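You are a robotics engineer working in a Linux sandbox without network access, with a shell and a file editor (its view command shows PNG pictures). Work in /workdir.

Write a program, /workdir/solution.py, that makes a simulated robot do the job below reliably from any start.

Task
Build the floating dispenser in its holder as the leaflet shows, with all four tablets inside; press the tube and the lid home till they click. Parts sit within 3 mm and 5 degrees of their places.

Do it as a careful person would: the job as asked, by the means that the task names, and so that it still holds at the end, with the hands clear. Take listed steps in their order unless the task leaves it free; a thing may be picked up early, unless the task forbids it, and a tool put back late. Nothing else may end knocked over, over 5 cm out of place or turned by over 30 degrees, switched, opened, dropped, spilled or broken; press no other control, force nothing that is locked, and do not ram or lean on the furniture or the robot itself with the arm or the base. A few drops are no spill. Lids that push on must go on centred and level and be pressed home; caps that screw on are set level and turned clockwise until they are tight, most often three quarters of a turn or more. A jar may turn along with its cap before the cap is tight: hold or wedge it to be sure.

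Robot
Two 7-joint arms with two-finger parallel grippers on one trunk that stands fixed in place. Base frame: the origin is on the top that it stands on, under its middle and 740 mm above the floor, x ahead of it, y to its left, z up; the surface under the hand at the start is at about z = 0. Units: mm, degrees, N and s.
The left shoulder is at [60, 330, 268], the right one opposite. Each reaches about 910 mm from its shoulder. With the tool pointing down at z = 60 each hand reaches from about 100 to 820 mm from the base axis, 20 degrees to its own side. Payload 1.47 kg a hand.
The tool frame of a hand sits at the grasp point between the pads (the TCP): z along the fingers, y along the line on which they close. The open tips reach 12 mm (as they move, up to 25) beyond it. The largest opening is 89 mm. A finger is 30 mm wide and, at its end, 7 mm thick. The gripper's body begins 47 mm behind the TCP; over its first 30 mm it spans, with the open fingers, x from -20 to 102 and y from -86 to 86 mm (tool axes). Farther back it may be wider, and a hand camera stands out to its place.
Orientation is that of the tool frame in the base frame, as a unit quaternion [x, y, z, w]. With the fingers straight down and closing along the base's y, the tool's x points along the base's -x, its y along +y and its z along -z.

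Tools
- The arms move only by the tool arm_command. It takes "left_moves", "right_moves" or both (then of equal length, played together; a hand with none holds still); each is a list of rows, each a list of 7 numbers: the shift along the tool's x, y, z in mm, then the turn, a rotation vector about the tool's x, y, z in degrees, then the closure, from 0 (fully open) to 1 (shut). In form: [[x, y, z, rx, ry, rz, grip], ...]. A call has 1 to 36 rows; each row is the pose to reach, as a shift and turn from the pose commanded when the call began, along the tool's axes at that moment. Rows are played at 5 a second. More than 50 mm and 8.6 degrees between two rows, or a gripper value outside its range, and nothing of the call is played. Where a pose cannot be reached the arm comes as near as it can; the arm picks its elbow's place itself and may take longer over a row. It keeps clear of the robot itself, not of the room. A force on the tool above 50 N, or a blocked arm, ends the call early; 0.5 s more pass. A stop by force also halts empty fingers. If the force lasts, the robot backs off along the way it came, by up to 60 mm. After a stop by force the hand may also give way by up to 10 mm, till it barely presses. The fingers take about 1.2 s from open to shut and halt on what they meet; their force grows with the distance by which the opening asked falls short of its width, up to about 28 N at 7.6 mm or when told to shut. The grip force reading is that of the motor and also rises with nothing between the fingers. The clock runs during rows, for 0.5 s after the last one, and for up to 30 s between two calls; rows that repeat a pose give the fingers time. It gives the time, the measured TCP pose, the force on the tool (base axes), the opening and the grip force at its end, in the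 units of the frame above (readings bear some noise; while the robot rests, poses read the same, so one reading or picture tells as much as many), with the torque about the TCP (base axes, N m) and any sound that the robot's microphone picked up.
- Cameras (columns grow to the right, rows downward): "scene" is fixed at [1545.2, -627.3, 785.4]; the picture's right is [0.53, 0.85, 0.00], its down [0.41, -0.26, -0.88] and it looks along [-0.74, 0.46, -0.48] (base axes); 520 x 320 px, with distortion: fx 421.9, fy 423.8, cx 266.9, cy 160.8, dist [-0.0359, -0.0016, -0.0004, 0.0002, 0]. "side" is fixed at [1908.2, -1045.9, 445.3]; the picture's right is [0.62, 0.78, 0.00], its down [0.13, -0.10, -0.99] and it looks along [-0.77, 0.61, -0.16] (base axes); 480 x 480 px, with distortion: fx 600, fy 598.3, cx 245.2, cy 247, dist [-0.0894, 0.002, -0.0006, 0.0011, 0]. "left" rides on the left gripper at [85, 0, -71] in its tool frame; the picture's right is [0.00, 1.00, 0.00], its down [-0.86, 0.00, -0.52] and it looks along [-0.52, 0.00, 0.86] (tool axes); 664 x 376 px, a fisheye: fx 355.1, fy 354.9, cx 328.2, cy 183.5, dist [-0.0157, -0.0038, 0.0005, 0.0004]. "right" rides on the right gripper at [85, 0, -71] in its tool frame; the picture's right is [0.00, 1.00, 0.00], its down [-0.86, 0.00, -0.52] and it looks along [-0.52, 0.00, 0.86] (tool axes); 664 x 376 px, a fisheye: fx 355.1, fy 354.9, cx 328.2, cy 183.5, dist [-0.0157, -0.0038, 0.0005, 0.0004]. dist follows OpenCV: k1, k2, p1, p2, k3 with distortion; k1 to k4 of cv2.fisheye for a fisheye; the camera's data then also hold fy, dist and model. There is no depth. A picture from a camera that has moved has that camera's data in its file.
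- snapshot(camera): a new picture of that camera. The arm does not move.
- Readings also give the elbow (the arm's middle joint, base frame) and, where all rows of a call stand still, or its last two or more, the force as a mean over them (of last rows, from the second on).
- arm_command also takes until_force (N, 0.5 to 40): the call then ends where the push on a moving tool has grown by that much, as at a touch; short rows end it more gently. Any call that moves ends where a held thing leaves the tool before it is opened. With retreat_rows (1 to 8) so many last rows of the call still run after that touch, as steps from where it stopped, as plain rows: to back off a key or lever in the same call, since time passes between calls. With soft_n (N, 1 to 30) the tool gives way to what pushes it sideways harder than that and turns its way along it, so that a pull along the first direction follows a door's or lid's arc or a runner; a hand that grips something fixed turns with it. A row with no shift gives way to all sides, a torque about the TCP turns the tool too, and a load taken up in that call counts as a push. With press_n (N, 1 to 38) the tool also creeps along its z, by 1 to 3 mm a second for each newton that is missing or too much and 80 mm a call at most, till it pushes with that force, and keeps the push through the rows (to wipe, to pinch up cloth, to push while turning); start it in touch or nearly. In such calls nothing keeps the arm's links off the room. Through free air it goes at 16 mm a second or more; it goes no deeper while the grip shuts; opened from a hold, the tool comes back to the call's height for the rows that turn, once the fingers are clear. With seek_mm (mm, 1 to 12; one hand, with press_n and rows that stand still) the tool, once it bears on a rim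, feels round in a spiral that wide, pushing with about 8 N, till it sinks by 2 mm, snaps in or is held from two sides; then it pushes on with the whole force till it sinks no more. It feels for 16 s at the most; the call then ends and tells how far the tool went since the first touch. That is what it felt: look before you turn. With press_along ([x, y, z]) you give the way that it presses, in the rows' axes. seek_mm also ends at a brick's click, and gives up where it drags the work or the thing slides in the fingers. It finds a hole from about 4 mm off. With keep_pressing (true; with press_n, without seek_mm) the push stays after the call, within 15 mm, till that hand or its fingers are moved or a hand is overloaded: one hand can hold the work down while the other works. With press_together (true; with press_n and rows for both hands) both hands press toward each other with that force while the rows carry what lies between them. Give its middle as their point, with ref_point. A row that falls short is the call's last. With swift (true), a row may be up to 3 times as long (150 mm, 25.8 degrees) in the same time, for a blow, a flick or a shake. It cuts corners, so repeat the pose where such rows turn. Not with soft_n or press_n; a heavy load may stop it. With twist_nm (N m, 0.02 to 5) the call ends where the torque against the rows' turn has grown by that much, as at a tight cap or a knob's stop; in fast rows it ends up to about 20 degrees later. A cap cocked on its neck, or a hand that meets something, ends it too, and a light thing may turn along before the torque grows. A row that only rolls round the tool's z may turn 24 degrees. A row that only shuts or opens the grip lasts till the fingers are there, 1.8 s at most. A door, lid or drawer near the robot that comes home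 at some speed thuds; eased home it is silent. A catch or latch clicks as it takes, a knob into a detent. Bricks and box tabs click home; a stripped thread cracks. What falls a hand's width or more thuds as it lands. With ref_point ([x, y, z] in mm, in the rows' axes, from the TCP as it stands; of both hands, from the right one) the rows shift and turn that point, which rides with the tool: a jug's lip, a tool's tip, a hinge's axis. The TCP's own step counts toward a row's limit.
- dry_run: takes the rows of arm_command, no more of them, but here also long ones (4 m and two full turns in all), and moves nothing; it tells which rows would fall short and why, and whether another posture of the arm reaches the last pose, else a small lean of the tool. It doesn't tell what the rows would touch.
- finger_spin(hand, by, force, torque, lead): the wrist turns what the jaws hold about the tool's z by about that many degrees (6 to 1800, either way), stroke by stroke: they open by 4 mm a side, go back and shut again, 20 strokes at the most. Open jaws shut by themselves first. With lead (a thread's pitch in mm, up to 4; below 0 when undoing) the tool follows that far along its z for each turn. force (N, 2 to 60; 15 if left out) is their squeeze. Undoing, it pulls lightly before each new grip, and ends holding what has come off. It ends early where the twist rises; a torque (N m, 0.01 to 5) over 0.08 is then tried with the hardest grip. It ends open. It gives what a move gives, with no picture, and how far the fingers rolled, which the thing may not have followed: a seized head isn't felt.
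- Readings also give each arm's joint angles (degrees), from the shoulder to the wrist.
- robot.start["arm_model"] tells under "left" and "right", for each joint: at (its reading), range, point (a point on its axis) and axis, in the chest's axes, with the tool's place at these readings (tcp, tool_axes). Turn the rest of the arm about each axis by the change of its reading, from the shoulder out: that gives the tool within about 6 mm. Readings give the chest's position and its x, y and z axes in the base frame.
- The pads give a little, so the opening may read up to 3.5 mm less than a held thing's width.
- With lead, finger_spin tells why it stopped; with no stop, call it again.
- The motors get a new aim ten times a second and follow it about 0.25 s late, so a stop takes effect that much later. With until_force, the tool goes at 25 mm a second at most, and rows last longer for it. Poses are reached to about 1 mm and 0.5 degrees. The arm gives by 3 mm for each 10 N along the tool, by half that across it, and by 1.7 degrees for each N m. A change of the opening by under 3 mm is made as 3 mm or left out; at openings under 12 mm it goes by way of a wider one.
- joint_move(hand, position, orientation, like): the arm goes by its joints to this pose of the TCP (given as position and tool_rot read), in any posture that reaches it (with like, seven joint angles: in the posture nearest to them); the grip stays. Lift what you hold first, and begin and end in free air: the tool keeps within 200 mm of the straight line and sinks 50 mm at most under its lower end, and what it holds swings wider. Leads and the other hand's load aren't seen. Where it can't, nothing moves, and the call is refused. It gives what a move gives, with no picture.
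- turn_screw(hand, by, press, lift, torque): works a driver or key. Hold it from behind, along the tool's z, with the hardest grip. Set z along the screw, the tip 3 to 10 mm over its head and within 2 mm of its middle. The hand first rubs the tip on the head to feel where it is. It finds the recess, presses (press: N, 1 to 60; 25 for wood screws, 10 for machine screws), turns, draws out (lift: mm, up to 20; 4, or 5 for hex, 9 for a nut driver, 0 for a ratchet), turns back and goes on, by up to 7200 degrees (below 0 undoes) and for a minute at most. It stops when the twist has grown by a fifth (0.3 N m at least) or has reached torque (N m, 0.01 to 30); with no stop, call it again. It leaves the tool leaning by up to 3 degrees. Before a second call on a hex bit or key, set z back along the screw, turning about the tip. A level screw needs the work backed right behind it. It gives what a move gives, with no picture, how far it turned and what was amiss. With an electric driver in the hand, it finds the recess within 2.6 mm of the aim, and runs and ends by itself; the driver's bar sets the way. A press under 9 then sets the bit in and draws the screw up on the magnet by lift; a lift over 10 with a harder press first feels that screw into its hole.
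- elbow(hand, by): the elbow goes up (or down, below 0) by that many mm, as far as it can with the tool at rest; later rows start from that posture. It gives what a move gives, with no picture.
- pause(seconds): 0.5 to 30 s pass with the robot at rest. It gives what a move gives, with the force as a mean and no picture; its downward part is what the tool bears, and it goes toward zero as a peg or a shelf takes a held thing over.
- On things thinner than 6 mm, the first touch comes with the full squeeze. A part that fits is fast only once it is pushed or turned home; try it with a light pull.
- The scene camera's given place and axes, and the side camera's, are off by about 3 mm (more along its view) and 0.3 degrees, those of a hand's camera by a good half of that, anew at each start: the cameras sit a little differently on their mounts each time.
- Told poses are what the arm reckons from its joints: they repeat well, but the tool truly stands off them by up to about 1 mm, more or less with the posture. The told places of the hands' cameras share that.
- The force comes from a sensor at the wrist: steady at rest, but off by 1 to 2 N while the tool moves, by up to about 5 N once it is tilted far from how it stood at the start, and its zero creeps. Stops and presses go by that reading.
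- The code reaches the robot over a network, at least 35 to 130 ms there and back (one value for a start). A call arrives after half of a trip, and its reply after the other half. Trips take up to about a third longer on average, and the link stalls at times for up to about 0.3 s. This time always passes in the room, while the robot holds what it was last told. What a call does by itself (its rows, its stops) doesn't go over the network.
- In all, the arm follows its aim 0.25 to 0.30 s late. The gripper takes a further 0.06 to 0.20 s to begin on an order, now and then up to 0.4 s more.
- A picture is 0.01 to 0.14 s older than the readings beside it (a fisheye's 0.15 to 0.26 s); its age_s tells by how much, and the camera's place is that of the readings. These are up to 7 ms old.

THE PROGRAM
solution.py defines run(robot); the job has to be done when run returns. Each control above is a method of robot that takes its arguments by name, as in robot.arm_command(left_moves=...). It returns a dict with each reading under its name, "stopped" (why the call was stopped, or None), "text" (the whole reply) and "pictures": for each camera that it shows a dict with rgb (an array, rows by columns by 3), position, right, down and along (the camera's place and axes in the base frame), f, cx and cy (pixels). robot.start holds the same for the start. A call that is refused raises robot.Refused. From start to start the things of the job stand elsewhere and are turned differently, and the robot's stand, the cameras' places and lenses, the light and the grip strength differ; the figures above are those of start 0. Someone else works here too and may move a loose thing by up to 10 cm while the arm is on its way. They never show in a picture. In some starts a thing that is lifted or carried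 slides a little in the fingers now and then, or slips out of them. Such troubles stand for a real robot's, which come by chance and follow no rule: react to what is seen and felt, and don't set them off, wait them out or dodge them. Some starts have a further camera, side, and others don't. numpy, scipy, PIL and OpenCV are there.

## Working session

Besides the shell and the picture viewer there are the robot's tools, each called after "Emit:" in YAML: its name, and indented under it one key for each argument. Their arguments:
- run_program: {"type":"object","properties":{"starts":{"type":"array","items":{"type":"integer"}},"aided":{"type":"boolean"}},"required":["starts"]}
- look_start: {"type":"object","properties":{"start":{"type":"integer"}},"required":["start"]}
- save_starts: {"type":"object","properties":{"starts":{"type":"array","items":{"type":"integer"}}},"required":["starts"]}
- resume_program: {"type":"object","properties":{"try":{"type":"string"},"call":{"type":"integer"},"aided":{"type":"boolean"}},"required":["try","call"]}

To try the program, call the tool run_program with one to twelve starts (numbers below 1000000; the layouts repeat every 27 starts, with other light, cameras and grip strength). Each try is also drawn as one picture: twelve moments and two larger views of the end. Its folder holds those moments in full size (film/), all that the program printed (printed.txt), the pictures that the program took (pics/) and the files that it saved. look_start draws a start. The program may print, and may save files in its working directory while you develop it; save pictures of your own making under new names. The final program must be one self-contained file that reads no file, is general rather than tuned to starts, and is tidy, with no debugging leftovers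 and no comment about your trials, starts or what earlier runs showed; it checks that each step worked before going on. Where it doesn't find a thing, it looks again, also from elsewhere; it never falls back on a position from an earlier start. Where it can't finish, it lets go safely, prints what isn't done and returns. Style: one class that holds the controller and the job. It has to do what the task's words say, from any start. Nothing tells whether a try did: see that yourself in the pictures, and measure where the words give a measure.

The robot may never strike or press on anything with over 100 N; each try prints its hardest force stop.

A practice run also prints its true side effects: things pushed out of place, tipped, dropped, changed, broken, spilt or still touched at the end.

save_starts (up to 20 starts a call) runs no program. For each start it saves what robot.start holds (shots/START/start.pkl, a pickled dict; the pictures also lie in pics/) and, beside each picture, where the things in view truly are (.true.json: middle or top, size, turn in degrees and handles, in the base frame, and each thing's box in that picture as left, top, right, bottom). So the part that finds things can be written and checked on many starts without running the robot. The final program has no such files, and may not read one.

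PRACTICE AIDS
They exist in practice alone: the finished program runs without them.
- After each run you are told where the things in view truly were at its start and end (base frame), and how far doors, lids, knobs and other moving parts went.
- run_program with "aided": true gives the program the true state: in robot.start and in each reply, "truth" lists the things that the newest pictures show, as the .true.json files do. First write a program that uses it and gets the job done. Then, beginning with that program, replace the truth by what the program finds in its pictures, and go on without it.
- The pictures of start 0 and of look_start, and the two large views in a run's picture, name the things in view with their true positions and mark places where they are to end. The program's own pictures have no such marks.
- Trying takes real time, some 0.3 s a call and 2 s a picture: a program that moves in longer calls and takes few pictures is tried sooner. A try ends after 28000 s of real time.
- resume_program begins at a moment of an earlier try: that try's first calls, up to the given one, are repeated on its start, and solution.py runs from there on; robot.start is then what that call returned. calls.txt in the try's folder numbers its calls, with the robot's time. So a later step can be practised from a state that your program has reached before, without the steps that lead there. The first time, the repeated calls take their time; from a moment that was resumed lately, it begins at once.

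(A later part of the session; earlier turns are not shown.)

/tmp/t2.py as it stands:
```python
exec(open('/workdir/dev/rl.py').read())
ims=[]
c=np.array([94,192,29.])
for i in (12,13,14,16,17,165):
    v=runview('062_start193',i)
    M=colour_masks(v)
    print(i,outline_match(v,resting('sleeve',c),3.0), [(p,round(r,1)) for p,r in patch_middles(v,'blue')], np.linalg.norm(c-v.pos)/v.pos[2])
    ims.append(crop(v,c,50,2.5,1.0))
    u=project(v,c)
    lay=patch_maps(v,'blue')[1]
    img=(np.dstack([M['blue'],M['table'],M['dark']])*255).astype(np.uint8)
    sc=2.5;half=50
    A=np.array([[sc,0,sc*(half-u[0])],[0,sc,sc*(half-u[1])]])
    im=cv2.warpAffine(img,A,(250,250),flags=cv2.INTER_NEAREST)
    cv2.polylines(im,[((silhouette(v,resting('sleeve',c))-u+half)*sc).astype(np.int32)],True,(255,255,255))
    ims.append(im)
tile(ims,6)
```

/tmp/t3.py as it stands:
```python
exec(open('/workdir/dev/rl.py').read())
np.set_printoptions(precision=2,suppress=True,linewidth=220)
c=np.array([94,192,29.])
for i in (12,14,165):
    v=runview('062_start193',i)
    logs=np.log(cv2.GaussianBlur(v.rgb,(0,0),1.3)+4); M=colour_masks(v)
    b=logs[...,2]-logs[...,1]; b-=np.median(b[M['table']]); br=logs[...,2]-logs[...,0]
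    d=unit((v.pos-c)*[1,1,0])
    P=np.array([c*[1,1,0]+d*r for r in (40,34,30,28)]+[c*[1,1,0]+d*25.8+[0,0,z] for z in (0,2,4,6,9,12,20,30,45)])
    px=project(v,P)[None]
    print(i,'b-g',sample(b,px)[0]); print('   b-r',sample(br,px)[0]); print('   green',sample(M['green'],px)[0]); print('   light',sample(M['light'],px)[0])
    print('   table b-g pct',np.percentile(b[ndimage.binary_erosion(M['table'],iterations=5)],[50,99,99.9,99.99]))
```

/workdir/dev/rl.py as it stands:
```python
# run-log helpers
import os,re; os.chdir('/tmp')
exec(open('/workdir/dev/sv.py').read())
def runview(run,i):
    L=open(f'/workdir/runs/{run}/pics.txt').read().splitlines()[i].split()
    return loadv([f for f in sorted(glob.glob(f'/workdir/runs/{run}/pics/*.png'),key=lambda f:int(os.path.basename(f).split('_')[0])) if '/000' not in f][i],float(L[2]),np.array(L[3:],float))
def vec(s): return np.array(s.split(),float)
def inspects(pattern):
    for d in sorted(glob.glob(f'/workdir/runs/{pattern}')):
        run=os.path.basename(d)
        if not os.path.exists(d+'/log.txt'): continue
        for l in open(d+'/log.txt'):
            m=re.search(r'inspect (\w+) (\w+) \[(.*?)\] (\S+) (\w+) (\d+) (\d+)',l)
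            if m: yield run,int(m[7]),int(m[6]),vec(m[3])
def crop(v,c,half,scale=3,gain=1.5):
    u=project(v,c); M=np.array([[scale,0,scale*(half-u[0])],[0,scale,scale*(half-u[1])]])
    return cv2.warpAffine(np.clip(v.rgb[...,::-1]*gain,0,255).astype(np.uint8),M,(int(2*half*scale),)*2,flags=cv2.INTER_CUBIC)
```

```bash
cd /workdir && cat src/40_finding.py
```

```text
# ------------------------------------------------------------------------------------------
# Finding the holder, the leaflet and the wall
# ------------------------------------------------------------------------------------------
CELL = 5.0
GROUND = np.stack(np.meshgrid(np.arange(-100, 1400, CELL), np.arange(-900, 900, CELL), indexing="ij"), -1)


def ground_maps(views, height=0.0):
    """Maps from above: where any view shows bare table, and where the views show pale or dark."""
    points = np.dstack([GROUND, np.full(GROUND.shape[:2], height)])
    counts = {name: np.zeros(GROUND.shape[:2]) for name in ("table", "pale", "dark", "free")}
    for view in views:
        pixels = project(view, points)
        for name, count in counts.items():
            count += sample(colour_masks(view)[name].astype(np.float32), pixels) * in_picture(view, pixels, 1)
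    table = ndimage.binary_opening(counts["table"] > 0.6, iterations=2)
    labels = ndimage.label(table)[0]
    table &= labels == np.bincount(labels[table], minlength=1).argmax()
    shares = {name: counts[name] / np.maximum(counts["free"], 1) * ~table for name in ("pale", "dark")}
    return dict(table=table * 1.0, covered=(counts["free"] > 0.5) & ~table, **shares)


def best_match(layers, size, yaws):
    """Score, place and yaw at which a pattern fits best. A layer is a map and a function that
    tells which places (ahead, aside) of the pattern should show on that map."""
    steps = np.arange(-size, size + 1, CELL)
    x, y = np.meshgrid(steps, steps, indexing="ij")
    best = (-np.inf, None, None)
    for yaw in yaws:
        cos, sin, _ = level(yaw)
        score = 0
        for image, region in layers:
            kernel = region(cos * x + sin * y, abs(cos * y - sin * x)).astype(np.float32)
            score = score + cv2.filter2D(image.astype(np.float32), -1, kernel / kernel.sum(), borderType=0)
        if score.max() / len(layers) > best[0]:
            best = (score.max() / len(layers), GROUND[np.unravel_index(score.argmax(), score.shape)], yaw)
    return best


def find_holder(views):
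    """The dark square plate as (x, y, yaw), or None."""
    maps = ground_maps(views, PLATE_TOP)
    dark = maps["dark"] * (np.linalg.norm(GROUND, axis=-1) > 110)
    score, place, yaw = best_match(
        [(dark, lambda ahead, aside: np.maximum(abs(ahead), aside) < PLATE_HALF),
         (maps["table"], lambda ahead, aside: abs(np.maximum(abs(ahead), aside) - PLATE_HALF - 8) < 8)],
        110, range(-44, 46, 2))
    return np.array([*place, yaw]) if score > 0.7 else None


def find_leaflet(views):
    """The middle of the leaflet's lower edge and the way in which it leans, or None."""
    maps = ground_maps(views)
    score, place, yaw = best_match(
        [(maps["table"], lambda ahead, aside: (abs(ahead + 12) < 12) & (aside < LEAFLET_HALF)),
         (maps["pale"], lambda ahead, aside: (abs(ahead - 12) < 12) & (aside < LEAFLET_HALF)),
         (maps["covered"], lambda ahead, aside: (abs(ahead - 90) < 90) & (aside < LEAFLET_HALF)),
         (maps["table"], lambda ahead, aside: (abs(ahead - 45) < 45) & (abs(aside - LEAFLET_HALF - 15) < 15))],
        290, np.arange(-135, 135, 1.5))
    return np.array([*place, yaw]) if score > 0.75 else None


def find_wall(views, holder, leaflet):
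    """The wall behind the leaflet, which runs along the table: its direction and its distance."""
    away = level(holder[2] + 90 * np.round((leaflet[2] - holder[2]) / 90))[:2]
    cells = GROUND[ground_maps(views)["table"] > 0]
    strips = np.round(cells @ [-away[1], away[0]] / 40)
    edge = np.percentile([(cells[strips == strip] @ away).max() for strip in np.unique(strips)], 75)
    behind = leaflet[:2] + LEAFLET_DEPTH * level(leaflet[2])[:2]
    return np.append(away, 0.0), max(edge, behind @ away) + WALL_GAP


def bolt_pixels(view, holder):
    """Pixels of the holder's bolt heads near where they are expected; NaN for those not seen."""
    places, grey = bolt_places(holder), view.rgb.mean(-1)
    rows, columns = np.indices(grey.shape)
    found = np.full((4, 2), np.nan)
    for index, place in enumerate(places):
        pixel, scale = project(view, place), view.focal[0] / np.linalg.norm(place - view.pos)
        if not in_picture(view, pixel, 13 * scale) or behind_fingers(view, place[None], 6.0)[0]:
            continue
        for radius in (11.0, 9.5, 9.5, 7.6, 7.6):
            near = np.hypot(columns - pixel[0], rows - pixel[1]) < radius * scale
            low, high = np.percentile(grey[near], [25, 88])
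            weight = np.clip((grey[near] - low) / (high - low + 1e-6) * 2.5 - 0.5, 0, 1) + 1e-9
            pixel = np.array([weight @ columns[near], weight @ rows[near]]) / weight.sum()
        if high > 1.3 * low:
            found[index] = pixel
    return found


def fit_holder_and_mount(views, holder):
    """Fits the holder and the error of a hand camera's mount to the bolts in that hand's views.
    Gives both, or None where too few bolts agree."""
    mount = np.zeros(6)
    for _ in range(2):
        pixels = np.array([bolt_pixels(remounted(view, mount), holder) for view in views])
        seen = ~np.isnan(pixels[..., 0])
        if seen.sum() < 6:
            return None

        def misfit(values):
            model = np.array([project(remounted(view, values[3:]), bolt_places(values)) for view in views])
            return np.concatenate([(model - pixels)[seen].ravel(), values[3:6] * 0.15, values[6:] * 1.5])

        result = least_squares(misfit, np.concatenate([holder, mount]), loss="cauchy", f_scale=0.7)
        holder, mount = result.x[:3], result.x[3:]
    return (holder, mount) if np.percentile(abs(result.fun[:-6]), 75) < 1.0 else None


# ------------------------------------------------------------------------------------------
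# Finding the loose parts
# ------------------------------------------------------------------------------------------
def rest_height(kind, lying):
    """How high the middle of a part is when it rests on the table."""
    if lying:
        return TUBE_REST_HEIGHT if kind == "tube" else PARTS[kind].radius
    return PARTS[kind].height / 2


def lying_slant(kind):
    return LYING_SLANTS.get(kind, 90.0)


def resting(kind, place, lying_towards=None):
    """A part at rest on the table: upright, or lying with its top towards a heading."""
    if lying_towards is None:
        return thing(kind, [*place[:2], rest_height(kind, False)])
    lean = np.radians(lying_slant(kind))
    return thing(kind, [*place[:2], rest_height(kind, True)], np.sin(lean) * level(lying_towards) + np.cos(lean) * UP)


def lying_axes(kind):
    return [resting(kind, (0.0, 0.0), angle).axis for angle in range(0, 180, 15)]


def is_lying(part):
    return bool(45 < slant(part.axis) < 135)


def is_on_edge(part):
    return part.kind in DROPPED_IN and is_lying(part)


def is_overturned(part):
    return part.kind == "float" and part.axis[2] < 0


def is_toppling(part):
    return part.kind == "float" and is_lying(part)


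def is_unusual(part):
    """Whether a part rests otherwise than it is laid out: the tube lying, the others upright."""
    return is_lying(part) != (part.kind == "tube") or slant(part.axis) > 135


def is_perched(part):
    """Whether a part rests on something higher than the table."""
    return part.centre[2] > rest_height(part.kind, is_lying(part)) + 3.5


def patch_maps(view, colour):
    """A view's patches of one colour, and four layers: how well each pixel suits the inside of
    such a part, how well its surroundings, whether it shows table, and whether it is in sight."""
    masks = colour_masks(view)
    if (colour, "patches") not in masks:
        solid = cv2.morphologyEx(masks[colour].astype(np.uint8), cv2.MORPH_CLOSE, np.ones((3, 3), np.uint8)) > 0
        labels = ndimage.label(ndimage.binary_fill_holes(solid) & ~solid)[0]
        holes = (labels > 0) & (np.bincount(labels.ravel())[labels] < 0.06 * labels.size)
        patches = solid | holes
        solid |= holes & ~masks["table"]
        inside = np.where(solid, 1.0, np.where(masks["table"], 0.0, 0.4))
        around = np.where(masks["table"], 1.0, np.where(solid, 0.0, 0.75))
        layers = np.dstack([inside, around, masks["table"], masks["free"]]) * masks["free"][..., None]
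        masks[colour, "patches"] = patches, cv2.GaussianBlur(layers.astype(np.float32), (0, 0), 0.8)
    return masks[colour, "patches"]


def silhouette(view, part, core=False):
    """A part's convex outline in a view. Its core leaves out what may be lost in the shade; of a
    disc on its edge, that is all but the top of its rim."""
    shape = PARTS[part.kind]
    rings = shape.underside + [1.0 - 3.0 * core, 0.0] if is_overturned(part) else shape.core if core else shape.outline
    corners = circles(rings, 24)[0] @ frame_along(part.axis).T + part.centre
    if core and shape.colour == "pale" and part.kind != "float":
        corners = corners[corners[:, 2] > (0.85 if is_on_edge(part) else 0.3) * corners[:, 2].max()]
    return cv2.convexHull(project(view, corners).astype(np.float32), clockwise=False)[:, 0]


def covers(view, part, point, margin):
    """Whether a point lies within a part's silhouette, widened by `margin` pixels."""
    return cv2.pointPolygonTest(silhouette(view, part), tuple(map(float, project(view, point))), True) > -margin


def rim_pixels(hull, widening):
    """Evenly spaced pixels round a convex outline that is widened by so many pixels."""
    hull = np.vstack([hull, hull[:1]])
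    run = np.append(0, np.cumsum(np.linalg.norm(np.diff(hull, axis=0), axis=1)))
    rim = np.column_stack([np.interp(np.linspace(0, run[-1], 48, endpoint=False), run, each) for each in hull.T])
    return rim + widening * unit(np.roll(rim, -1, 0) - np.roll(rim, 1, 0))[:, ::-1] * [1, -1]


def outline_match(view, part, span, count=9):
    """Slides a part's outline over the table by up to `span`. Gives the best match with the
    view's colours, the share of the outline that is in sight, and the shift."""
    steps = np.linspace(-span, span, count)
    shifts = np.stack(np.meshgrid(steps, steps, 0.0), -1).reshape(-1, 3)
    slide = (project(view, part.centre + shifts) - project(view, part.centre))[:, None]
    slack = view.focal[0] / np.linalg.norm(part.centre - view.pos) * (0.6 + 0.7 * span / (count - 1))
    layers, core = patch_maps(view, PARTS[part.kind].colour)[1], rim_pixels(silhouette(view, part, True), -0.5 - slack)
    inner, deeper = sample(layers, slide + core), sample(layers, slide + 0.6 * core + 0.4 * core.mean(0))
    outer = sample(layers, slide + rim_pixels(silhouette(view, part), 2.0 + slack))
    seen = np.minimum(inner[..., 3].mean(1), outer[..., 3].mean(1))
    filled = (inner[..., 0] * (1 - 0.5 * deeper[..., 2])).sum(1) / (inner[..., 3].sum(1) + 1)
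    apart = outer[..., 1].sum(1) / (outer[..., 3].sum(1) + 1)
    score = (filled + apart - 1) * (outer[..., 2].mean(1) > 0.3 * seen) * (seen > 0.3)
    best = score.argmax()
    return score[best], seen[best], shifts[best]


def is_gone(view, part):
    """Whether a view shows bare table where a part is thought to be. A tablet in the shade may
    have the table's colour, but it is lighter than what lies round it."""
    core = rim_pixels(silhouette(view, part, True), 0.0)
    inside = np.array([share * core + (1 - share) * core.mean(0) for share in (0.3, 0.6)])
    if sample(patch_maps(view, "pale")[1], inside)[..., 2].mean() < (0.7 if part.kind == "float" else 0.5):
        return False
    light, around = colour_masks(view)["light"], rim_pixels(silhouette(view, part), 4.0)
    return np.median(sample(light, inside)) < np.median(sample(light, around[None])) + 0.3


def patch_middles(view, colour):
    """Middle pixel and inner radius of each patch of a colour that has table beside it."""
    patches, layers = patch_maps(view, colour)
    depth = cv2.GaussianBlur(ndimage.distance_transform_edt(np.pad(patches, 1))[1:-1, 1:-1], (0, 0), 1.5)
    peaks = np.argwhere((depth == ndimage.maximum_filter(depth, 9)) & (depth > 2))
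    middles = []
    for row, column in sorted(peaks, key=lambda peak: -depth[tuple(peak)]):
        pixel, radius = np.array([column, row]), depth[row, column]
        ring = pixel + (1.5 * radius + 3) * circles([(1, 0)], 24)[0][None, :, :2]
        if sample(layers, ring)[0, :, 2].mean() > 0.15 and all(
                np.linalg.norm(pixel - other) > 1.2 * size for other, size in middles):
            middles.append((pixel, radius))
    return middles


def fitted_poses(view, kind, pixel, radius, allowed):
    """The best pose of a part at a patch with that inner radius, for each way in which it may rest."""
    shape = PARTS[kind]
    for axes in {"tablet": [[UP]], "float": [[UP], [-UP]]}.get(kind, [[UP], lying_axes(kind)]):
        place = at_height(view, pixel, rest_height(kind, len(axes) > 1))
        distance = np.linalg.norm(place - view.pos)
        width, narrowest = radius * distance / view.focal[0], 0.35 * min(shape.radius, shape.height / 2)
        if not allowed(place) or distance > 3 * view.pos[2] or not narrowest < width < 1.35 * shape.radius + 4:
            continue
        size, options = max(shape.radius, shape.height / 2), axes
        for span, swivel in ((0.6 * size, 6), (0.15 * size, 2), (0.05 * size, 0)):
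            (score, seen, shift), axis = max(
                ((outline_match(view, thing(kind, place, each), span), each) for each in options),
                key=lambda match: match[0][0])
            place = place + shift
            options = [turn(angle * UP) @ axis for angle in (-swivel, 0, swivel)] if len(axes) > 1 else axes
            if score < 0.35:
                break
        if score > 0.5 and seen > 0.5:
            yield thing(kind, place, axis, view=view)


def fit_at_rest(view, part):
    """Fits a loose part to its edges. Where few of them are found, it may rest in another way."""
    def best_fit(axes, lying):
        errors = [(0, 4.0), (1, 4.0)] + [(5, 4.0)] * lying
        guesses = [thing(kind, at_height(view, project(view, part.centre), rest_height(kind, lying)), axis)
                   for kind in PARTS if LOOKS_LIKE.get(kind, kind) == part.kind for axis in axes]
        return max((fit_edges([view], guess, twists_along(np.eye(3), *errors), len(errors)) for guess in guesses),
                   key=lambda each: each.support)

    swivels = range(-90, 90, 15) if is_on_edge(part) else [0]
    best = best_fit([turn(angle * UP) @ part.axis for angle in swivels], is_lying(part))
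    if best.support < 0.5:
        lying = not is_lying(part) and part.kind != "float"
        other = best_fit(lying_axes(part.kind) if lying else [UP, -UP], lying)
        best = other if other.support > max(best.support + 0.2, 0.6) else best
    if part.kind in OPEN_END and not is_lying(best):
        best.axis = cup_axis(view, best)
    return best


def cup_axis(view, cup):
    """The axis of a standing sleeve or lid, by whether a dark inner wall shows within its upper rim."""
    top = PARTS[cup.kind].height / 2
    rim, wall = (surface_values(view, colour_masks(view)["light"], thing(cup.kind, cup.centre), rings)[0]
                 for rings in ([(24.7, top)], [(19, top), (21, top)]))
    if len(wall) < 80:
        return cup.axis
    return UP * OPEN_END[cup.kind] * (1 if np.median(rim) - np.percentile(wall, 15) > 0.38 else -1)


def surface_values(view, image, part, rings):
    """An image's values on circles round a part's axis, and how squarely the wall faces the camera there."""
    points, tangents = (each @ frame_along(part.axis).T for each in circles(rings, 48))
    facing = (np.cross(tangents, part.axis) * unit(view.pos - part.centre - points)).sum(1)
    pixels = project(view, part.centre + points)
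    clear = in_picture(view, pixels, 1) & ~behind_fingers(view, part.centre + points, 1.0)
    return sample(image, pixels[None])[0][clear], facing[clear]


def slot_evidence(views, tube):
    """A vector along the tube, away from the end that shows slots; it is longer the plainer that is."""
    lead = 0.0
    for view in views:
        grooves = cv2.morphologyEx(colour_masks(view)["light"], cv2.MORPH_BLACKHAT, np.ones((13, 13), np.uint8))
        ends = [surface_values(view, grooves, tube, [(22.2, end * along) for along in range(18, 52, 3)])
                for end in (-1, 1)]
        if all((facing > 0.35).sum() > 30 for _, facing in ends):
            foot, top = (values[facing > 0.35].mean() for values, facing in ends)
            lead += foot - top
    return lead * tube.axis


def other_way_round(part):
    return part.axis * [-1, -1, 1] if is_lying(part) else -part.axis


def tints(views, disc):
    """How green a disc looks in each view, the table being 1: tablets are tinted, the ballast is bare metal."""
    found = []
    for view in views:
        face = PARTS[disc.kind].height / 2 * np.sign((view.pos - disc.centre) @ disc.axis)
        image = np.dstack([colour_masks(view)["green"], view.smooth.max(-1)])
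        values = surface_values(view, image, disc, [(4, face), (9, face)])[0]
        if len(values) > 60 and np.median(values[:, 1]) < 245:
            found.append(np.median(values[:, 0]))
    return found


def stack_height(view, tablet):
    """How high the top tablet in the tube reaches, by how large its dark disc looks from above."""
    heights = np.arange(10.0, 135.0)
    rings = circles([(PARTS["tablet"].radius, height) for height in heights], 72)[0] + tablet.centre * [1, 1, 0]
    light = sample(colour_masks(view)["light"], project(view, rings).reshape(len(heights), 72, 2))
    light = ndimage.gaussian_filter1d(light, 1, axis=1, mode="wrap")
    edge = heights[ndimage.gaussian_filter1d(light, 2, axis=0, order=1).argmax(0)]
    return np.median(edge + np.roll(edge, 36)) / 2 + 2.3


def on_face(view, image, part):
    """An image's values on the middle of a disc's upper face."""
    return surface_values(view, image, part, [(radius, PARTS[part.kind].height / 2) for radius in range(3, 12, 2)])[0]


def shows_edges(view, tablet):
    """Whether edges cross the top of the stack, where a tablet that lies flat shows its smooth face."""
    slopes = ndimage.gaussian_gradient_magnitude(colour_masks(view)["light"], 1.5)
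    return np.percentile(on_face(view, slopes, tablet), 95) > 0.08


def lies_flat(view, tablet):
    """Whether the top tablet is level and no higher than it is on level ones."""
    return not shows_edges(view, tablet) and stack_height(view, tablet) < top_of(tablet) + 7.5


def is_in_tube(view, tablet):
    """Whether a view from straight above shows a tablet in the shade of the tube, on those before it."""
    light, tube = colour_masks(view)["light"], PARTS["tube"]
    rim = surface_values(view, light, thing("tube", [*tablet.centre[:2], tube.seat]), [TOP_FACES["tube"]])[0]
    return (np.percentile(on_face(view, light, tablet), 95) < np.median(rim) - 0.15
            and min(tints([view], tablet), default=1.0) > TINT_LIMIT - 0.05
            and (stack_height(view, tablet) > top_of(tablet) - 6.5 or shows_edges(view, tablet)))


def is_seated(view, part):
    """Whether a view from above shows a part in its place in the dispenser."""
    shape = PARTS[part.kind]
    if part.kind == "tablet":
        return is_in_tube(view, part)
    colour = colour_masks(view)[shape.colour].astype(np.float32)
    face = surface_values(view, colour, part, [np.array(TOP_FACES[part.kind]) - [0.0, shape.height / 2]])[0]
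    return face.sum() > 0.6 * len(face) and (part.kind in DROPPED_IN or fit_from_above(view, part).support > 0.3)


def fit_from_above(view, part):
    return fit_edges([view], part, twists_along(np.eye(3), (0, 2.5), (1, 2.5), (2, 0.7)), 2, seen_from_above(part.kind))


def fit_on_edge(view, sleeve):
    """The best fit of the ballast as standing on its edge in the sleeve's pocket."""
    shape = PARTS["ballast"]
    edges = SimpleNamespace(**{**vars(shape), "rims": np.array([(17.0, -5.0), (17.0, 5.0)])})
    centre = [*sleeve.centre[:2], shape.seat + shape.radius]
    twists = twists_along(np.eye(3), (0, 1.5), (1, 1.5), (5, 6.0))
    fits = (fit_edges([view], thing("ballast", centre, level(angle)), twists, 3, edges) for angle in range(0, 180, 20))
    return max(fits, key=lambda fit: fit.support)


def find_parts(views, kinds, allowed, built=()):
    """The loose parts of these kinds in some views, at `allowed` places and apart from those `built` in."""
    shapes = {"tablet" if kind == "ballast" else kind for kind in kinds}
    candidates = [part for view in views for colour in {PARTS[kind].colour for kind in shapes}
                  for pixel, radius in patch_middles(view, colour) for kind in shapes if PARTS[kind].colour == colour
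                  for part in fitted_poses(view, kind, pixel, radius, allowed) if allowed(part.centre)]
    for part in candidates:
        matches = np.array([outline_match(view, part, 3.0 if len(views) > 1 else 0.5, 5)[:2] for view in views])
        matches[:, 0] -= 0.12 * is_unusual(part)
        part.match = max(matches[:, 0] * (matches[:, 1] > 0.5))
        part.weight = (np.maximum(matches[:, 0] - 0.4, 0) ** 2 * matches[:, 1]).sum()
    found = []
    for part in sorted(candidates, key=lambda each: -each.weight):
        if part.match > 0.6 and not any(is_gone(view, part) for view in views) and not any(
                covers(part.view, other, part.centre, 2) or np.linalg.norm(part.centre - other.centre) < 25
                for other in [*built, *found]):
            found.append(part)
    for part in found:
        part.pointing = slot_evidence(views, part) if part.kind == "tube" else np.zeros(3)
        part.tints = tints(views, part) if part.kind == "tablet" else []
    return found


def find_on_edge(view, allowed, known):
    """What may be discs on their edge at `allowed` places, apart from the `known` parts."""
    found = []
    for pixel, radius in patch_middles(view, "pale"):
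        top = at_height(view, pixel, 1.8 * PARTS["tablet"].radius)
        distance = np.linalg.norm(top - view.pos)
        if (allowed(top) and distance < 1.8 * view.pos[2] and 3 < radius * distance / view.focal[0] < 12
                and not any(covers(view, other, top, 2) for other in [*known, *found])):
            disc = fit_at_rest(view, resting("tablet", top, 0.0))
            if is_lying(disc) and disc.support > 0.45 and outline_match(view, disc, 1.0, 3)[0] > 0.55:
                found.append(thing("tablet", disc.centre, disc.axis, match=0.0, pointing=np.zeros(3), tints=[]))
    return found


def patch_depths(view, colour, places, known):
    """How deep (mm) some places lie within a view's patches of a colour, which may go on behind the
    fingers and the `known` parts, and whether the view shows that colour at the places themselves."""
    shown, hidden = patch_maps(view, colour)[0].copy(), ~colour_masks(view)["free"]
    for part in known:
        outline = np.round(silhouette(view, part)).astype(np.int32)
        cover = cv2.dilate(cv2.fillConvexPoly(np.zeros(shown.shape, np.uint8), outline, 1), np.ones((5, 5))) > 0
        hidden, shown = hidden | cover, shown & ~(cover & (PARTS[part.kind].colour == colour))
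    pixels = project(view, places)
    depth = ndimage.map_coordinates(ndimage.distance_transform_edt(shown | hidden), pixels.T[::-1], order=1, cval=999)
    return (depth * np.linalg.norm(places - view.pos, axis=1) / view.focal[0],
            ndimage.map_coordinates(shown, pixels.T[::-1], order=0))


def fit_freely(views, part, doubt):
    """Fits a part that may rest in any way to its edges."""
    twists = twists_along(frame_along(part.axis), (0, 4.0), (1, 4.0), (2, 4.0), (3, 8.0), (4, 8.0))
    return fit_edges(views, part, doubt * twists, 3)


def find_perched(views, kind, places, supports, known):
    """A part of a kind that rests in any pose on one of the `supports` (distance functions), as
    views from several sides show it at some `places` and apart from the `known` parts; or None."""
    shape, gaps = PARTS[kind], np.min([distance(places) for distance in supports], axis=0)
    size = np.hypot(shape.radius, shape.height / 2)
    depths, shown = map(np.array, zip(*(patch_depths(view, shape.colour, places, known) for view in views)))
    score = np.minimum(depths.min(0), shape.radius) * (depths.min(0) > 5) * (shown.sum(0) > 2)
    seed = (score * np.sqrt(shown.sum(0)) * (gaps < size)).argmax()
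    if not score[seed] or gaps[seed] >= size:
        return None
    core = places[(score > 0.85 * score[seed]) & (np.linalg.norm(places - places[seed], axis=1) < 1.5 * size)]
    centre, views = core.mean(0), [view for view, shows in zip(views, shown[:, seed]) if shows][-3:]
    if kind == "tube":
        length = np.linalg.eigh((core - centre).T @ (core - centre))[1][:, -1]
        guesses = [thing(kind, centre + shift * length, way * length)
                   for way in (-1, 1) for shift in range(-30, 31, 15)]
    else:
        guesses = [thing(kind, centre, turn(lean * level(angle)) @ UP)
                   for lean in range(0, 181 if kind == "float" else 91, 18)
                   for angle in np.arange(0, 360, 360 / (1 + round(15 * np.sin(np.radians(lean)))))]
    fits = sorted((fit_freely(views, guess, 1.5) for guess in guesses), key=lambda fit: -fit.support)[:8]
    best = max((fit_freely(views, fit_freely(views, fit, 1.0), 0.5) for fit in fits), key=lambda fit: fit.support)
    skin = circles(shape.section, 48)[0] @ frame_along(best.axis).T + best.centre
    best.views, best.gap = views, min(distance(skin).min() for distance in supports)
    return best
```

```bash
cd /workdir && cat dev/t2.py; echo ------; cat dev/t3.py; echo -----; cat dev/mockall.sh; echo ----; cat dev/build.sh; cat /tmp/cfg3.py; cat dev/slip.py
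```

```text
exec(open('/workdir/dev/sv.py').read())
out={}
for s in range(1,28):
    V=survey(s)[:4]; T=true_things(s); t=time.time()
    H=find_holder(V); L=find_leaflet(V); W=find_wall(V,H,L); t=time.time()-t
    TL=[x for x in T if x.kind=='leaflet']
    c=L[:2]+96*level(L[2])[:2]
    print(s,H,L,'err',(c-TL[0].centre[:2]).round(),wrap(L[2]-90-TL[0].yaw).round(1),end=' ') if TL else print(s,H,L,end=' ')
    print('wall',round(heading(W[0])),round(W[1]),round(t,1)); out[s]=(H,L,W)
pickle.dump(out,open('/workdir/dev/rooms.pkl','wb'))
------
exec(open('/workdir/dev/sv.py').read())
R=pickle.load(open('/workdir/dev/rooms.pkl','rb'))
def allowed_fn(V,H,L):
    hull=cv2.convexHull(GROUND[ground_maps(V)['table']>0].astype(np.float32))
    def f(c):
        d=c[:2]-L[:2]; a=d@level(L[2])[:2]; b=d@level(L[2]+90)[:2]
        return cv2.pointPolygonTest(hull,(float(c[0]),float(c[1])),True)>30 and not(abs(b)<210 and 0<a<193) and np.linalg.norm(c[:2])>70 and min(np.hypot(c[0]-60,abs(c[1])-330),999)>70 and np.hypot(c[0]-60,abs(c[1])-330)<950
    return f
for s in [int(a) for a in sys.argv[1:]] or range(1,28):
    V=survey(s)[:4]; T=[t for t in true_things(s) if t.kind!='leaflet']; H,L,_=R[s]; al=allowed_fn(V,H,L); t=time.time()
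    P=find_parts(V,set(BUILD_ORDER),al); t=time.time()-t
    msg=[]; errs=[]; used=set(); m=[]
    for p in P:
        k=min(range(len(T)),key=lambda k:np.linalg.norm((T[k].centre-p.centre)[:2])); q=T[k]; e=np.linalg.norm((q.centre-p.centre)[:2])
        if e>15 or p.kind!=q.kind or is_unusual(p) or (p.kind=='tube' and abs(wrap(heading(p.axis)-q.yaw-180))>8): msg.append(f'FALSE {p.kind} {p.centre.round()} s{slant(p.axis):.0f} m{p.match:.2f} near {q.kind} {e:.0f}'); continue
        used|={j for j in range(len(T)) if np.linalg.norm(T[j].centre-q.centre)<4}; errs.append(e); m.append(p.match)
    msg+=[f'MISS {T[k].kind} {T[k].centre}' for k in range(len(T)) if k not in used]
    print(s,f'{t:.1f}s e{max(errs):.1f} m{min(m):.2f}',*msg)
-----
cd /workdir; (python dev/mock.py $(seq 1 13) > /tmp/m1.txt 2>&1 &  python dev/mock.py $(seq 14 27) > /tmp/m2.txt 2>&1; wait); cat /tmp/m1.txt /tmp/m2.txt | grep -v '^Done' | cut -c1-230
----
#!/bin/bash
# usage: build.sh [extra dev files appended]   -> logging build;   build.sh final -> tidy build
cd /workdir
if [ "$1" = final ]; then cat src/*.py | grep -v 'self\.debug' > solution.py; else cat src/*.py dev/debug.py "$@" > solution.py; fi
python -c "import ast;ast.parse(open('/workdir/solution.py').read())"

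KINDS=["sleeve","ballast","tube","tablet","tablet","float","float","lid"]


class Slipping(DispenserBuilder):
    """Lets parts go at a random row of their carrying."""
    def travel(self, hand, pos, rot):
        kind = self.held and self.held.kind
        if kind in self.plan and self.rng.random() < 0.7:
            legs = self.route(hand, pos, rot)
            if legs and sum(map(len, legs)) > 2:
                self.plan.remove(kind)
                self.setbacks = 0
                count = int(self.rng.integers(sum(map(len, legs))))
                for leg in legs:
                    self.raise_elbow(hand)
                    if count >= len(leg):
                        count -= len(leg)
                        self.play(hand, leg + leg[-1:])
                        continue
                    poses = (leg + leg[-1:] * 4)[:count + 4][:36]
                    p, r = self.pose(hand)
                    rows = [[*(a - p) @ r, *turn_between(r, b) @ r, 1.0 if i < count else 1 - min(PARTS[kind].width + 12, 89) / 89] for i, (a, b) in enumerate(poses)]
                    self.readings = self.robot.arm_command(**{hand + "_moves": np.array(rows).tolist()})

                    self.debug("dropped", kind, self.pose(hand)[0])
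                    held, self.held = self.held, None
                    self.set_fingers(hand, PARTS[kind].width + 12)
                    if np.linalg.norm(self.pose(hand)[0][:2] - self.holder[:2]) < 90:
                        self.straight(hand, self.pose(hand)[0] + 20 * UP)
                    self.held = held
                    self.set_fingers(hand, 0.0)
                    raise Setback("not dropped")
        return super().travel(hand, pos, rot)

    def note(self, text):
        print(f"{self.readings['clock']:6.1f} s  {text}", file=LOG, flush=True)
        if text.startswith("setback"):
            self.dump()
            if self.setbacks in (3, 9):
                print(f"{self.readings['clock']:6.1f} s  [{self.setbacks}] {text[:70]}")


MOST_SETBACKS = 10


def run(robot):
    b = Slipping(robot)
    b.rng = np.random.default_rng(int(abs(robot.start["pictures"]["left"]["rgb"].astype(int).sum())))
    b.plan = list(KINDS)
    b.run()
```

```bash
cd /workdir && bash dev/build.sh && cat dev/sv.py | head -30 && (time python dev/t3.py) 2>&1 | tail -40
```

```text
exec(open('/workdir/dev/lib.py').read()); exec(open('/workdir/dev/truth.py').read())
NAMES={'flow sleeve':'sleeve','ballast weight':'ballast','biofilm tablet':'tablet','float':'float','tablet tube':'tube','dispenser lid':'lid','leaflet':'leaflet'}
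def survey(s):
    d=sorted(glob.glob(f'/workdir/runs/01[234]_start{s}'))[-1]
    fs=[f for f in sorted(glob.glob(d+'/pics/*.png')) if '/000' not in f]
    return [loadv(f,None if 'scene' in f else 88.7) for f in fs]
def true_things(s):
    T=truth(s)
    for f in glob.glob(f'/workdir/runs/01[34]_start{s}/truth.pkl'): T+=pickle.load(open(f,'rb'))
    out={}
    for t in T: out[(t['name'],round(t['centre'][0]),round(t['centre'][1]))]=thing(NAMES.get(t['name'],t['name']),t['centre'],yaw=t['yaw'],tilt=t['tilt'])
    return list(out.values())
def mask_image(v):
    m=colour_masks(v); im=np.zeros(v.rgb.shape,np.uint8)
    for k,c in(('table',(0,120,0)),('blue',(255,80,0)),('pale',(255,255,255)),('dark',(90,90,90))): im[m[k]]=c
    return im
def bgr(v,gain=1.2): return np.clip(v.rgb[...,::-1]*gain,0,255).astype(np.uint8)
1 1.0s e4.5 m0.89 FALSE tablet [159. -51.   8.] s0 m0.94 near ballast 2 MISS ballast [161. -51.   7.]
2 1.0s e4.8 m0.82 FALSE tube [ 364. -113.   27.] s85 m0.90 near tube 4 FALSE tablet [385.  58.   8.] s0 m0.95 near ballast 3 FALSE tube [ 684. -458.   62.] s0 m0.64 near tube 470 FALSE tube [685. 482.  62.] s0 m0.61 near float 279 MISS ballast [387.  57.   7.] MISS tube [ 367. -111.   27.] MISS ballast [387.  56.   7.]
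3 1.0s e3.7 m0.81 FALSE tablet [284. 160.   8.] s0 m0.93 near ballast 3 MISS ballast [285. 162.   7.]
4 1.1s e5.2 m0.86 FALSE tube [329. 270.  27.] s85 m0.91 near tube 2 FALSE tablet [214. 305.   8.] s0 m0.95 near ballast 1 MISS ballast [214. 306.   7.] MISS tube [327. 270.  27.]
5 0.9s e4.1 m0.85 FALSE tablet [446. 148.   8.] s0 m0.95 near ballast 2 FALSE tube [ 773. -167.   27.] s85 m0.69 near tube 8 MISS ballast [446. 150.   7.] MISS tube [ 780. -164.   27.]
6 0.9s e3.8 m0.76 FALSE tablet [240. -63.   8.] s0 m0.95 near ballast 2 MISS ballast [240. -61.   7.]
7 1.0s e5.6 m0.76 FALSE tablet [283. -81.   8.] s0 m0.94 near ballast 3 FALSE tube [ 598. -198.   27.] s85 m0.92 near tube 4 FALSE tablet [ -24. -355.    8.] s0 m0.65 near ballast 415 MISS ballast [286. -80.   7.] MISS tube [ 595. -194.   27.] MISS tube [ 595. -195.   27.]
8 1.0s e3.3 m0.88 FALSE tablet [206. 128.   8.] s0 m0.95 near ballast 0 MISS ballast [206. 128.   7.]
9 1.0s e7.0 m0.79 FALSE tablet [338. -97.   8.] s0 m0.93 near ballast 3 FALSE tube [623. 116.  27.] s85 m0.88 near tube 5 FALSE tube [527.  68.  62.] s0 m0.66 near tube 105 MISS ballast [340. -95.   7.] MISS tube [619. 119.  27.]
10 1.0s e5.3 m0.71 FALSE tablet [100.  81.   8.] s0 m0.95 near ballast 4 FALSE tube [269.  21.  27.] s85 m0.89 near tube 4 FALSE tube [686. 124.  62.] s0 m0.66 near tablet 364 FALSE tube [  38. -699.   62.] s0 m0.61 near tablet 276 MISS ballast [103.  84.   7.] MISS tube [273.  23.  27.]
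11 1.0s e5.4 m0.84 FALSE tablet [239. -17.   8.] s0 m0.93 near ballast 4 MISS ballast [243. -16.   7.] MISS tablet [313.   2.   8.]
12 1.0s e3.8 m0.79 FALSE tablet [231. -72.   8.] s0 m0.95 near ballast 5 MISS ballast [234. -69.   7.]
13 1.0s e3.9 m0.81 FALSE tablet [384. -30.   8.] s0 m0.92 near ballast 1 FALSE tube [138.  -2.  27.] s85 m0.87 near tube 2 FALSE tube [685. 466.  63.] s0 m0.65 near tablet 460 FALSE tube [ 687. -482.   62.] s0 m0.61 near tablet 459 FALSE tube [ 294. -622.   62.] s0 m0.63 near tablet 434 MISS ballast [385. -31.   7.] MISS tube [138.  -4.  27.]
14 1.0s e3.6 m0.82 FALSE tablet [226. -38.   8.] s0 m0.94 near ballast 3 FALSE tube [173. 134.  27.] s85 m0.91 near tube 2 FALSE tube [ 223. -674.   62.] s0 m0.60 near tablet 277 MISS ballast [227. -35.   7.] MISS tube [174. 136.  27.]
15 1.0s e6.4 m0.87 FALSE tablet [ 142. -124.    8.] s0 m0.95 near ballast 3 FALSE tube [400.  17.  27.] s85 m0.87 near tube 6 MISS ballast [ 145. -123.    7.] MISS tube [402.  22.  27.]
16 1.0s e7.9 m0.68 FALSE tablet [812.  41.   8.] s0 m0.70 near ballast 2 MISS ballast [813.  43.   7.]
17 1.1s e5.5 m0.89 FALSE tablet [ 490. -169.    8.] s0 m0.93 near ballast 4 FALSE tube [353. 141.  27.] s85 m0.87 near tube 1 FALSE lid [656.   8.   8.] s0 m0.65 near sleeve 30 FALSE tablet [ -21. -335.    8.] s0 m0.63 near float 410 MISS sleeve [629.  -6.  29.] MISS ballast [ 493. -167.    7.] MISS tube [352. 141.  27.]
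18 1.1s e6.7 m0.84 FALSE tablet [ 164. -177.    8.] s0 m0.93 near ballast 3 FALSE tube [ 681. -475.   62.] s0 m0.62 near tablet 349 FALSE tube [ 204. -672.   62.] s0 m0.60 near tablet 377 MISS ballast [ 163. -179.    7.]
19 0.9s e2.8 m0.84 FALSE tablet [368. -92.   8.] s0 m0.94 near ballast 1 FALSE tube [283. 110.  27.] s85 m0.93 near tube 0 MISS ballast [368. -92.   7.] MISS tube [283. 110.  27.]
20 1.0s e3.3 m0.79 FALSE tablet [ 623. -204.    8.] s0 m0.94 near ballast 2 FALSE tube [506. 199.  27.] s85 m0.92 near tube 1 MISS ballast [ 624. -202.    7.] MISS tube [505. 199.  27.]
21 1.0s e7.6 m0.80 FALSE tablet [458.  64.   8.] s0 m0.90 near ballast 7 MISS ballast [464.  62.   7.]
22 1.0s e5.6 m0.86 FALSE tablet [ 269. -201.    8.] s0 m0.94 near ballast 3 FALSE tube [188. -79.  27.] s85 m0.90 near tube 4 MISS ballast [ 272. -200.    7.] MISS tube [192. -78.  27.]
23 1.1s e6.1 m0.78 FALSE tablet [366. 213.   8.] s0 m0.92 near ballast 7 MISS ballast [371. 218.   7.]
24 1.1s e6.0 m0.80 FALSE tablet [247. 232.   8.] s0 m0.94 near ballast 1 MISS ballast [248. 233.   7.]
25 1.1s e6.2 m0.85 FALSE tube [ 440. -201.   27.] s85 m0.92 near tube 6 FALSE tablet [259. 111.   8.] s0 m0.93 near ballast 3 MISS ballast [260. 114.   7.] MISS tube [ 443. -195.   27.]
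26 1.0s e3.3 m0.69 FALSE tablet [231. 141.   8.] s0 m0.95 near ballast 2 FALSE tube [ 683. -481.   62.] s0 m0.60 near tablet 558 MISS ballast [233. 142.   7.]
27 1.0s e4.1 m0.71 FALSE tablet [334. -98.   8.] s0 m0.94 near ballast 1 MISS ballast [333. -98.   7.]

real	0m33.058s
user	0m33.070s
sys	0m0.324s
```

```bash
cd /workdir && cat src/50_arms.py
```

```text
# ------------------------------------------------------------------------------------------
# Arm postures and free space
# ------------------------------------------------------------------------------------------
def arm_chain(model, readings):
    """An arm's joints in the base frame."""
    chest, chest_axes = np.array(readings["chest position"], float), np.array(readings["chest axes"], float)
    axes = unit(np.array(model["axis"], float) @ chest_axes)
    cross = np.array([np.cross(np.eye(3), axis) for axis in axes])
    return SimpleNamespace(
        zero=np.array(model["at"], float), limits=np.array(model["range"], float), axes=axes, cross=cross,
        square=cross @ cross, points=np.array(model["point"], float) @ chest_axes + chest,
        tcp=np.array(model["tcp"], float) @ chest_axes + chest,
        rot=(np.array(model["tool_axes"], float) @ chest_axes).T)


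def forward(chain, angles):
    """Tool position and orientation, and each joint's place and axis."""
    change = np.radians(angles - chain.zero)[:, None, None]
    turns = np.eye(3) + np.sin(change) * chain.cross + (1 - np.cos(change)) * chain.square
    rot, shift, points, axes = np.eye(3), np.zeros(3), np.empty((7, 3)), np.empty((7, 3))
    for index in range(7):
        points[index], axes[index] = rot @ chain.points[index] + shift, rot @ chain.axes[index]
        rot = rot @ turns[index]
        shift = points[index] - rot @ chain.points[index]
    return rot @ chain.tcp + shift, rot @ chain.rot, points, axes


def follow(chain, angles, pos, rot, elbow_up=False):
    """The joint angles that the arm takes on moving to a pose, or None if it can't get there."""
    for _ in range(25 if elbow_up else 6):
        tcp, now, points, axes = forward(chain, angles)
        error = np.concatenate([(pos - tcp) / 300, np.radians(turn_between(now, rot))])
        jacobian = np.vstack([np.cross(axes, tcp - points).T / 300, axes.T])
        if elbow_up:
            error, jacobian = np.append(error, -np.radians(angles[2])), np.vstack([jacobian, np.eye(7)[2]])
        if np.linalg.norm(error) < 2e-3:
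            inside = (angles > chain.limits[:, 0] + 5).all() and (angles < chain.limits[:, 1] - 5).all()
            return angles if inside and angles[3] > STRAIGHTEST_ELBOW else None
        step = np.degrees(jacobian.T @ np.linalg.solve(jacobian @ jacobian.T + 1e-5 * np.eye(len(error)), error))
        angles = angles + step / max(1.0, abs(step).max() / 25)
    return None


def polar(chain, hand, pos, rot):
    """A pose as azimuth about the shoulder, radius, height, wrist roll and tilt."""
    offset, (yaw, tilt) = pos - chain.points[0], yaw_and_tilt(rot)
    azimuth = heading(offset)
    return np.array([azimuth, np.hypot(*offset[:2]), pos[2], SIDE[hand] * (yaw - azimuth) % 360, tilt])


def cartesian(chain, hand, place):
    azimuth, radius, height, roll, tilt = place
    pos = chain.points[0] * [1, 1, 0] + radius * level(azimuth) + height * UP
    return pos, attitude(azimuth + SIDE[hand] * roll, tilt)


def natural_posture(chain, hand, pos, rot):
    """Joint angles for a pose with the elbow up, or None."""
    azimuth, _, _, roll, _ = polar(chain, hand, pos, rot)
    return follow(chain, np.array([-SIDE[hand] * azimuth, 10, 0, 110, 0, 60, roll - 180.0]), pos, rot, True)


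def ways_between(begin, end):
    """Lines through polar places from one to another: the direct one, then ever wider detours."""
    yield begin, end
    top = max(begin[2], end[2])
    for height in (top, top + 50, 240, top + 110, 310, top + 200):
        for widest, nearest, farthest, lean in ((180, 0, 999, 1), (180, 300, 560, 1), (50, 400, 520, 1),
                                                (50, 380, 480, 0), (180, 520, 560, 0)):
            yield begin, *(np.array([np.clip(each[0], -widest, widest), np.clip(each[1], nearest, farthest), height,
                                     each[3], each[4] * lean]) for each in (begin, end)), end


def sweep(chain, hand, begin, end):
    """Poses a row apart on the line between two polar places."""
    change = end - begin
    length = np.linalg.norm([np.radians(change[0]) * max(begin[1], end[1]), change[1], change[2]])
    rotation = np.hypot(change[0] + SIDE[hand] * change[3], change[4])
    count = int(np.ceil(max(length / ROW_SHIFT, rotation / ROW_TURN) - 0.01))
    return [cartesian(chain, hand, begin + change * step / count) for step in range(1, count + 1)]


def hand_balls(opening):
    """The fingers and the rest of the hand as balls (x, y, z, radius) in the tool frame."""
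    tip, half = tip_reach(opening), opening / 2
    fingers = [(x, side * (half + 3.5), tip - back, 4) for side in (-1, 1) for x in (-11, 0, 11) for back in (4, 14)]
    fingers += [(x, side * (half + 7), tip - back, 8) for side in (-1, 1) for x in (-8, 8) for back in (27, 42)]
    body = [(0, side * (half + 22), z, 20) for side in (-1, 1) for z in (-45, -68)]
    body += [(0, y, -88, 38) for y in (-25, 25)] + [(0, 0, -130, 48), (0, 0, -180, 52), (55, 0, -110, 20)]
    body += [(84, y, z, 21) for y in (-14, 14) for z in (-68, -85)]
    return np.array(fingers, float), np.array(body, float)


def arm_balls(chain, angles):
    """The upper arm, the elbow's housings, the forearm and the wrist as balls."""
    _, _, points, axes = forward(chain, angles)
    shoulder, elbow, wrist = points[1], points[3], points[5]
    shares = np.linspace(0, 1, 6)[1:, None]
    centres = [shoulder + shares * (elbow - shoulder), elbow + shares * (wrist - elbow),
               elbow + 70 * axes[3], elbow - 45 * axes[3], wrist + 40 * axes[5], wrist - 40 * axes[5], points[6]]
    return np.column_stack([np.vstack(centres), [75] * 5 + [85, 80, 70, 60, 60] + [50] * 5])


def shoulder_balls(chain, angles):
    """An arm's pedestal and the housings of its shoulder, with the room that the robot keeps round them."""
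    _, _, points, axes = forward(chain, angles)
    upper_arm = points[1] + 130 * unit(points[3] - points[1])
    return np.array([[*points[1] + along * axes[1], 75] for along in (-70, 0, 70)]
                    + [[*upper_arm + along * axes[1], 50] for along in (-90, 90)]
                    + [[*points[1][:2], height, PEDESTAL_RADIUS] for height in range(0, 240, 40)])


def placed_balls(balls, pos, rot):
    return np.column_stack([balls[:, :3] @ rot.T + pos, balls[:, 3]])


def drum(centre, axis, radius, height):
    """Distance function of a cylinder."""
    def distance(points):
        along = (points - centre) @ axis
        out = np.linalg.norm(points - centre - along[:, None] * axis, axis=1) - radius
        over = abs(along) - height / 2
        return np.hypot(np.maximum(out, 0), np.maximum(over, 0)) + np.minimum(np.maximum(out, over), 0)
    return distance


def block(faces):
    """Distance function of a convex solid given as (point, outward normal) of each face."""
    normals = np.array([normal for _, normal in faces])
    offsets = np.array([np.dot(point, normal) for point, normal in faces])
    return lambda points: (points @ normals.T - offsets).max(1)


def ball_cluster(balls):
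    return lambda points: (np.linalg.norm(points[:, None] - balls[:, :3], axis=-1) - balls[:, 3]).min(1)


def box(low, high, centre=(0.0, 0.0, 0.0), yaw=0.0):
    axes = turn([0, 0, yaw]).T
    return [(centre + np.array(corner) @ axes, sign * axis) for corner, sign in ((low, -1), (high, 1)) for axis in axes]


def part_solid(part):
    return drum(part.centre, part.axis, PARTS[part.kind].radius, PARTS[part.kind].height)


def floor_at(height):
    return block([(height * UP, UP)])


def holder_solids(holder):
    centre = np.array([*holder[:2], 0.0])
    pieces = [block(box((-PLATE_HALF, -PLATE_HALF, -99), (PLATE_HALF, PLATE_HALF, PLATE_TOP), centre, holder[2]))]
    pieces += [drum(place * [1, 1, 0], UP, BOLT_RADIUS, 2 * BOLT_TOP) for place in bolt_places(holder)]
    return dict(plate=lambda points: np.min([piece(points) for piece in pieces], axis=0),
                socket=drum(centre, UP, SOCKET_RADIUS, 2 * SOCKET_TOP))


def furniture(holder, leaflet, wall):
    """Distance functions of the holder, the leaflet, the wall and the robot's camera mast."""
    edge, lean = np.array([*leaflet[:2], 0.0]), np.radians(LEAFLET_LEAN)
    board = (edge, np.sin(lean) * UP - np.cos(lean) * level(leaflet[2]))
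    stand = box((-5, -LEAFLET_HALF - 5, -99), (LEAFLET_DEPTH, LEAFLET_HALF + 5, LEAFLET_TOP), edge, leaflet[2])
    return dict(
        holder_solids(holder), leaflet=block(stand + [board]), wall=block([(wall[0] * wall[1], -wall[0])]),
        mast_foot=drum(np.zeros(3), UP, 53, 90), mast_plate=block(box((-130, -28, 75), (79, 28, 107))),
        mast=drum(np.array([-85.0, 0.0, 400.0]), unit(np.array([-85.0, 0.0, 294.0])), 24, 720))


def clearances(balls, obstacles):
    """Least gap to each obstacle, for each of several sets of balls."""
    flat = np.reshape(balls, (-1, 4))
    return np.array([(distance(flat[:, :3]) - flat[:, 3]).reshape(len(balls), -1).min(1) for distance in obstacles])


def is_clear(gaps, room):
    """Whether a move keeps that much room, or no less than it has at its ends."""
    return (gaps.min(1) > np.minimum(gaps[:, [0, -1]].min(1) - 2, room)).all()


def grasp_position(part, rot, lowest, floor):
    """Where the TCP goes to take a part across its axis, the fingers ending `lowest` short of its
    far end and no lower than `floor`."""
    if is_overturned(part):
        return part.centre - rot @ BRIM_HOLD
    shape = PARTS[part.kind]
    far = -part.axis if part.axis @ rot[:, 2] < 0.1 else part.axis
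    sin, cos = abs(far @ rot[:, 0]), max(far @ rot[:, 2], 1e-3)
    aside, depth = min(10.0, 15 * sin / cos), 10 * sin ** 2
    pad = [np.sign(far @ rot[:, 0]) * aside, 0.0, tip_reach(shape.width) - depth]
    pos = part.centre + far * (shape.height / 2 - lowest - (15 - aside) * sin - depth * cos) - rot @ pad
    corner = pos[2] + tip_reach(shape.width) * rot[2, 2] - 15 * abs(rot[2, 0])
    return pos + UP * max(0.0, floor - corner)


def shifting_grip(part):
    """How far short of its far end the fingers take a part that is only to be shifted or turned."""
    return PARTS[part.kind].grip if is_perched(part) else PARTS[part.kind].lowest


def hover_position(part, pos, rot):
    """The place clear of the table's things from which the hand goes to `pos` at a part."""
    way = unit(UP - rot[:, 2])
    top = part.centre[2] + (PARTS[part.kind].radius if is_lying(part) else PARTS[part.kind].height / 2)
    return pos + way * max(40.0, (max(LOOSE_TOP + 45, top + 50) - pos[2]) / way[2])


def parting_position(part, pos, rot):
    """Where the hand goes after it has put a part down; from a float on its rim, it draws straight back."""
    return pos - TOPPLING_STROKE * rot[:, 2] if is_toppling(part) else hover_position(part, pos, rot)


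def pushing_position(disc, way, rot):
    """Where the TCP goes for the shut fingers to stand a little behind the upper half of a disc on its edge."""
    tips = placed_balls(hand_balls(0.0)[0], np.zeros(3), rot)
    tips = tips[tips[:, 2] < tips[:, 2].min() + 15]
    ahead, low = (tips[:, :3] @ way + tips[:, 3]).max(), (tips[:, 2] - tips[:, 3]).min()
    return disc.centre - way * (PARTS[disc.kind].height / 2 + 8 + ahead) + UP * (6 - low)


def in_tool(part, pos, rot):
    return thing(part.kind, (part.centre - pos) @ rot, part.axis @ rot)


def in_base(part, pos, rot):
    return thing(part.kind, pos + rot @ part.centre, rot @ part.axis)


def swung(held, angle, slide):
    """A held part after it has swung between the finger pads and slid along its axis."""
    pad, rot = np.array([0.0, 0.0, tip_reach(PARTS[held.kind].width) - 10]), turn([0, angle, 0])
    return thing(held.kind, pad + rot @ (held.centre - slide * held.axis - pad), rot @ held.axis)


def righting_tilt(held, goal=0.0):
    """The least tilt of the tool at which the axis of the part that it holds slants by `goal`."""
    axis = TOOL_DOWN @ held.axis
    lean = np.degrees(np.arctan2(axis[0], axis[2]))
    return min(wrap(lean - goal), wrap(lean + goal), key=abs)


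def part_balls(part):
    points = circles(PARTS[part.kind].outline, 12)[0] @ frame_along(part.axis).T + part.centre
    return np.column_stack([points, np.full(len(points), 2.0)])


def looking_at(point, distance, rot, off_axis):
    """TCP position from which the hand's camera sees a point so many degrees off the fingers' direction."""
    sight = rot @ [-np.sin(np.radians(off_axis)), 0.0, np.cos(np.radians(off_axis))]
    return point - distance * sight - rot @ CAMERA_PLACE
```

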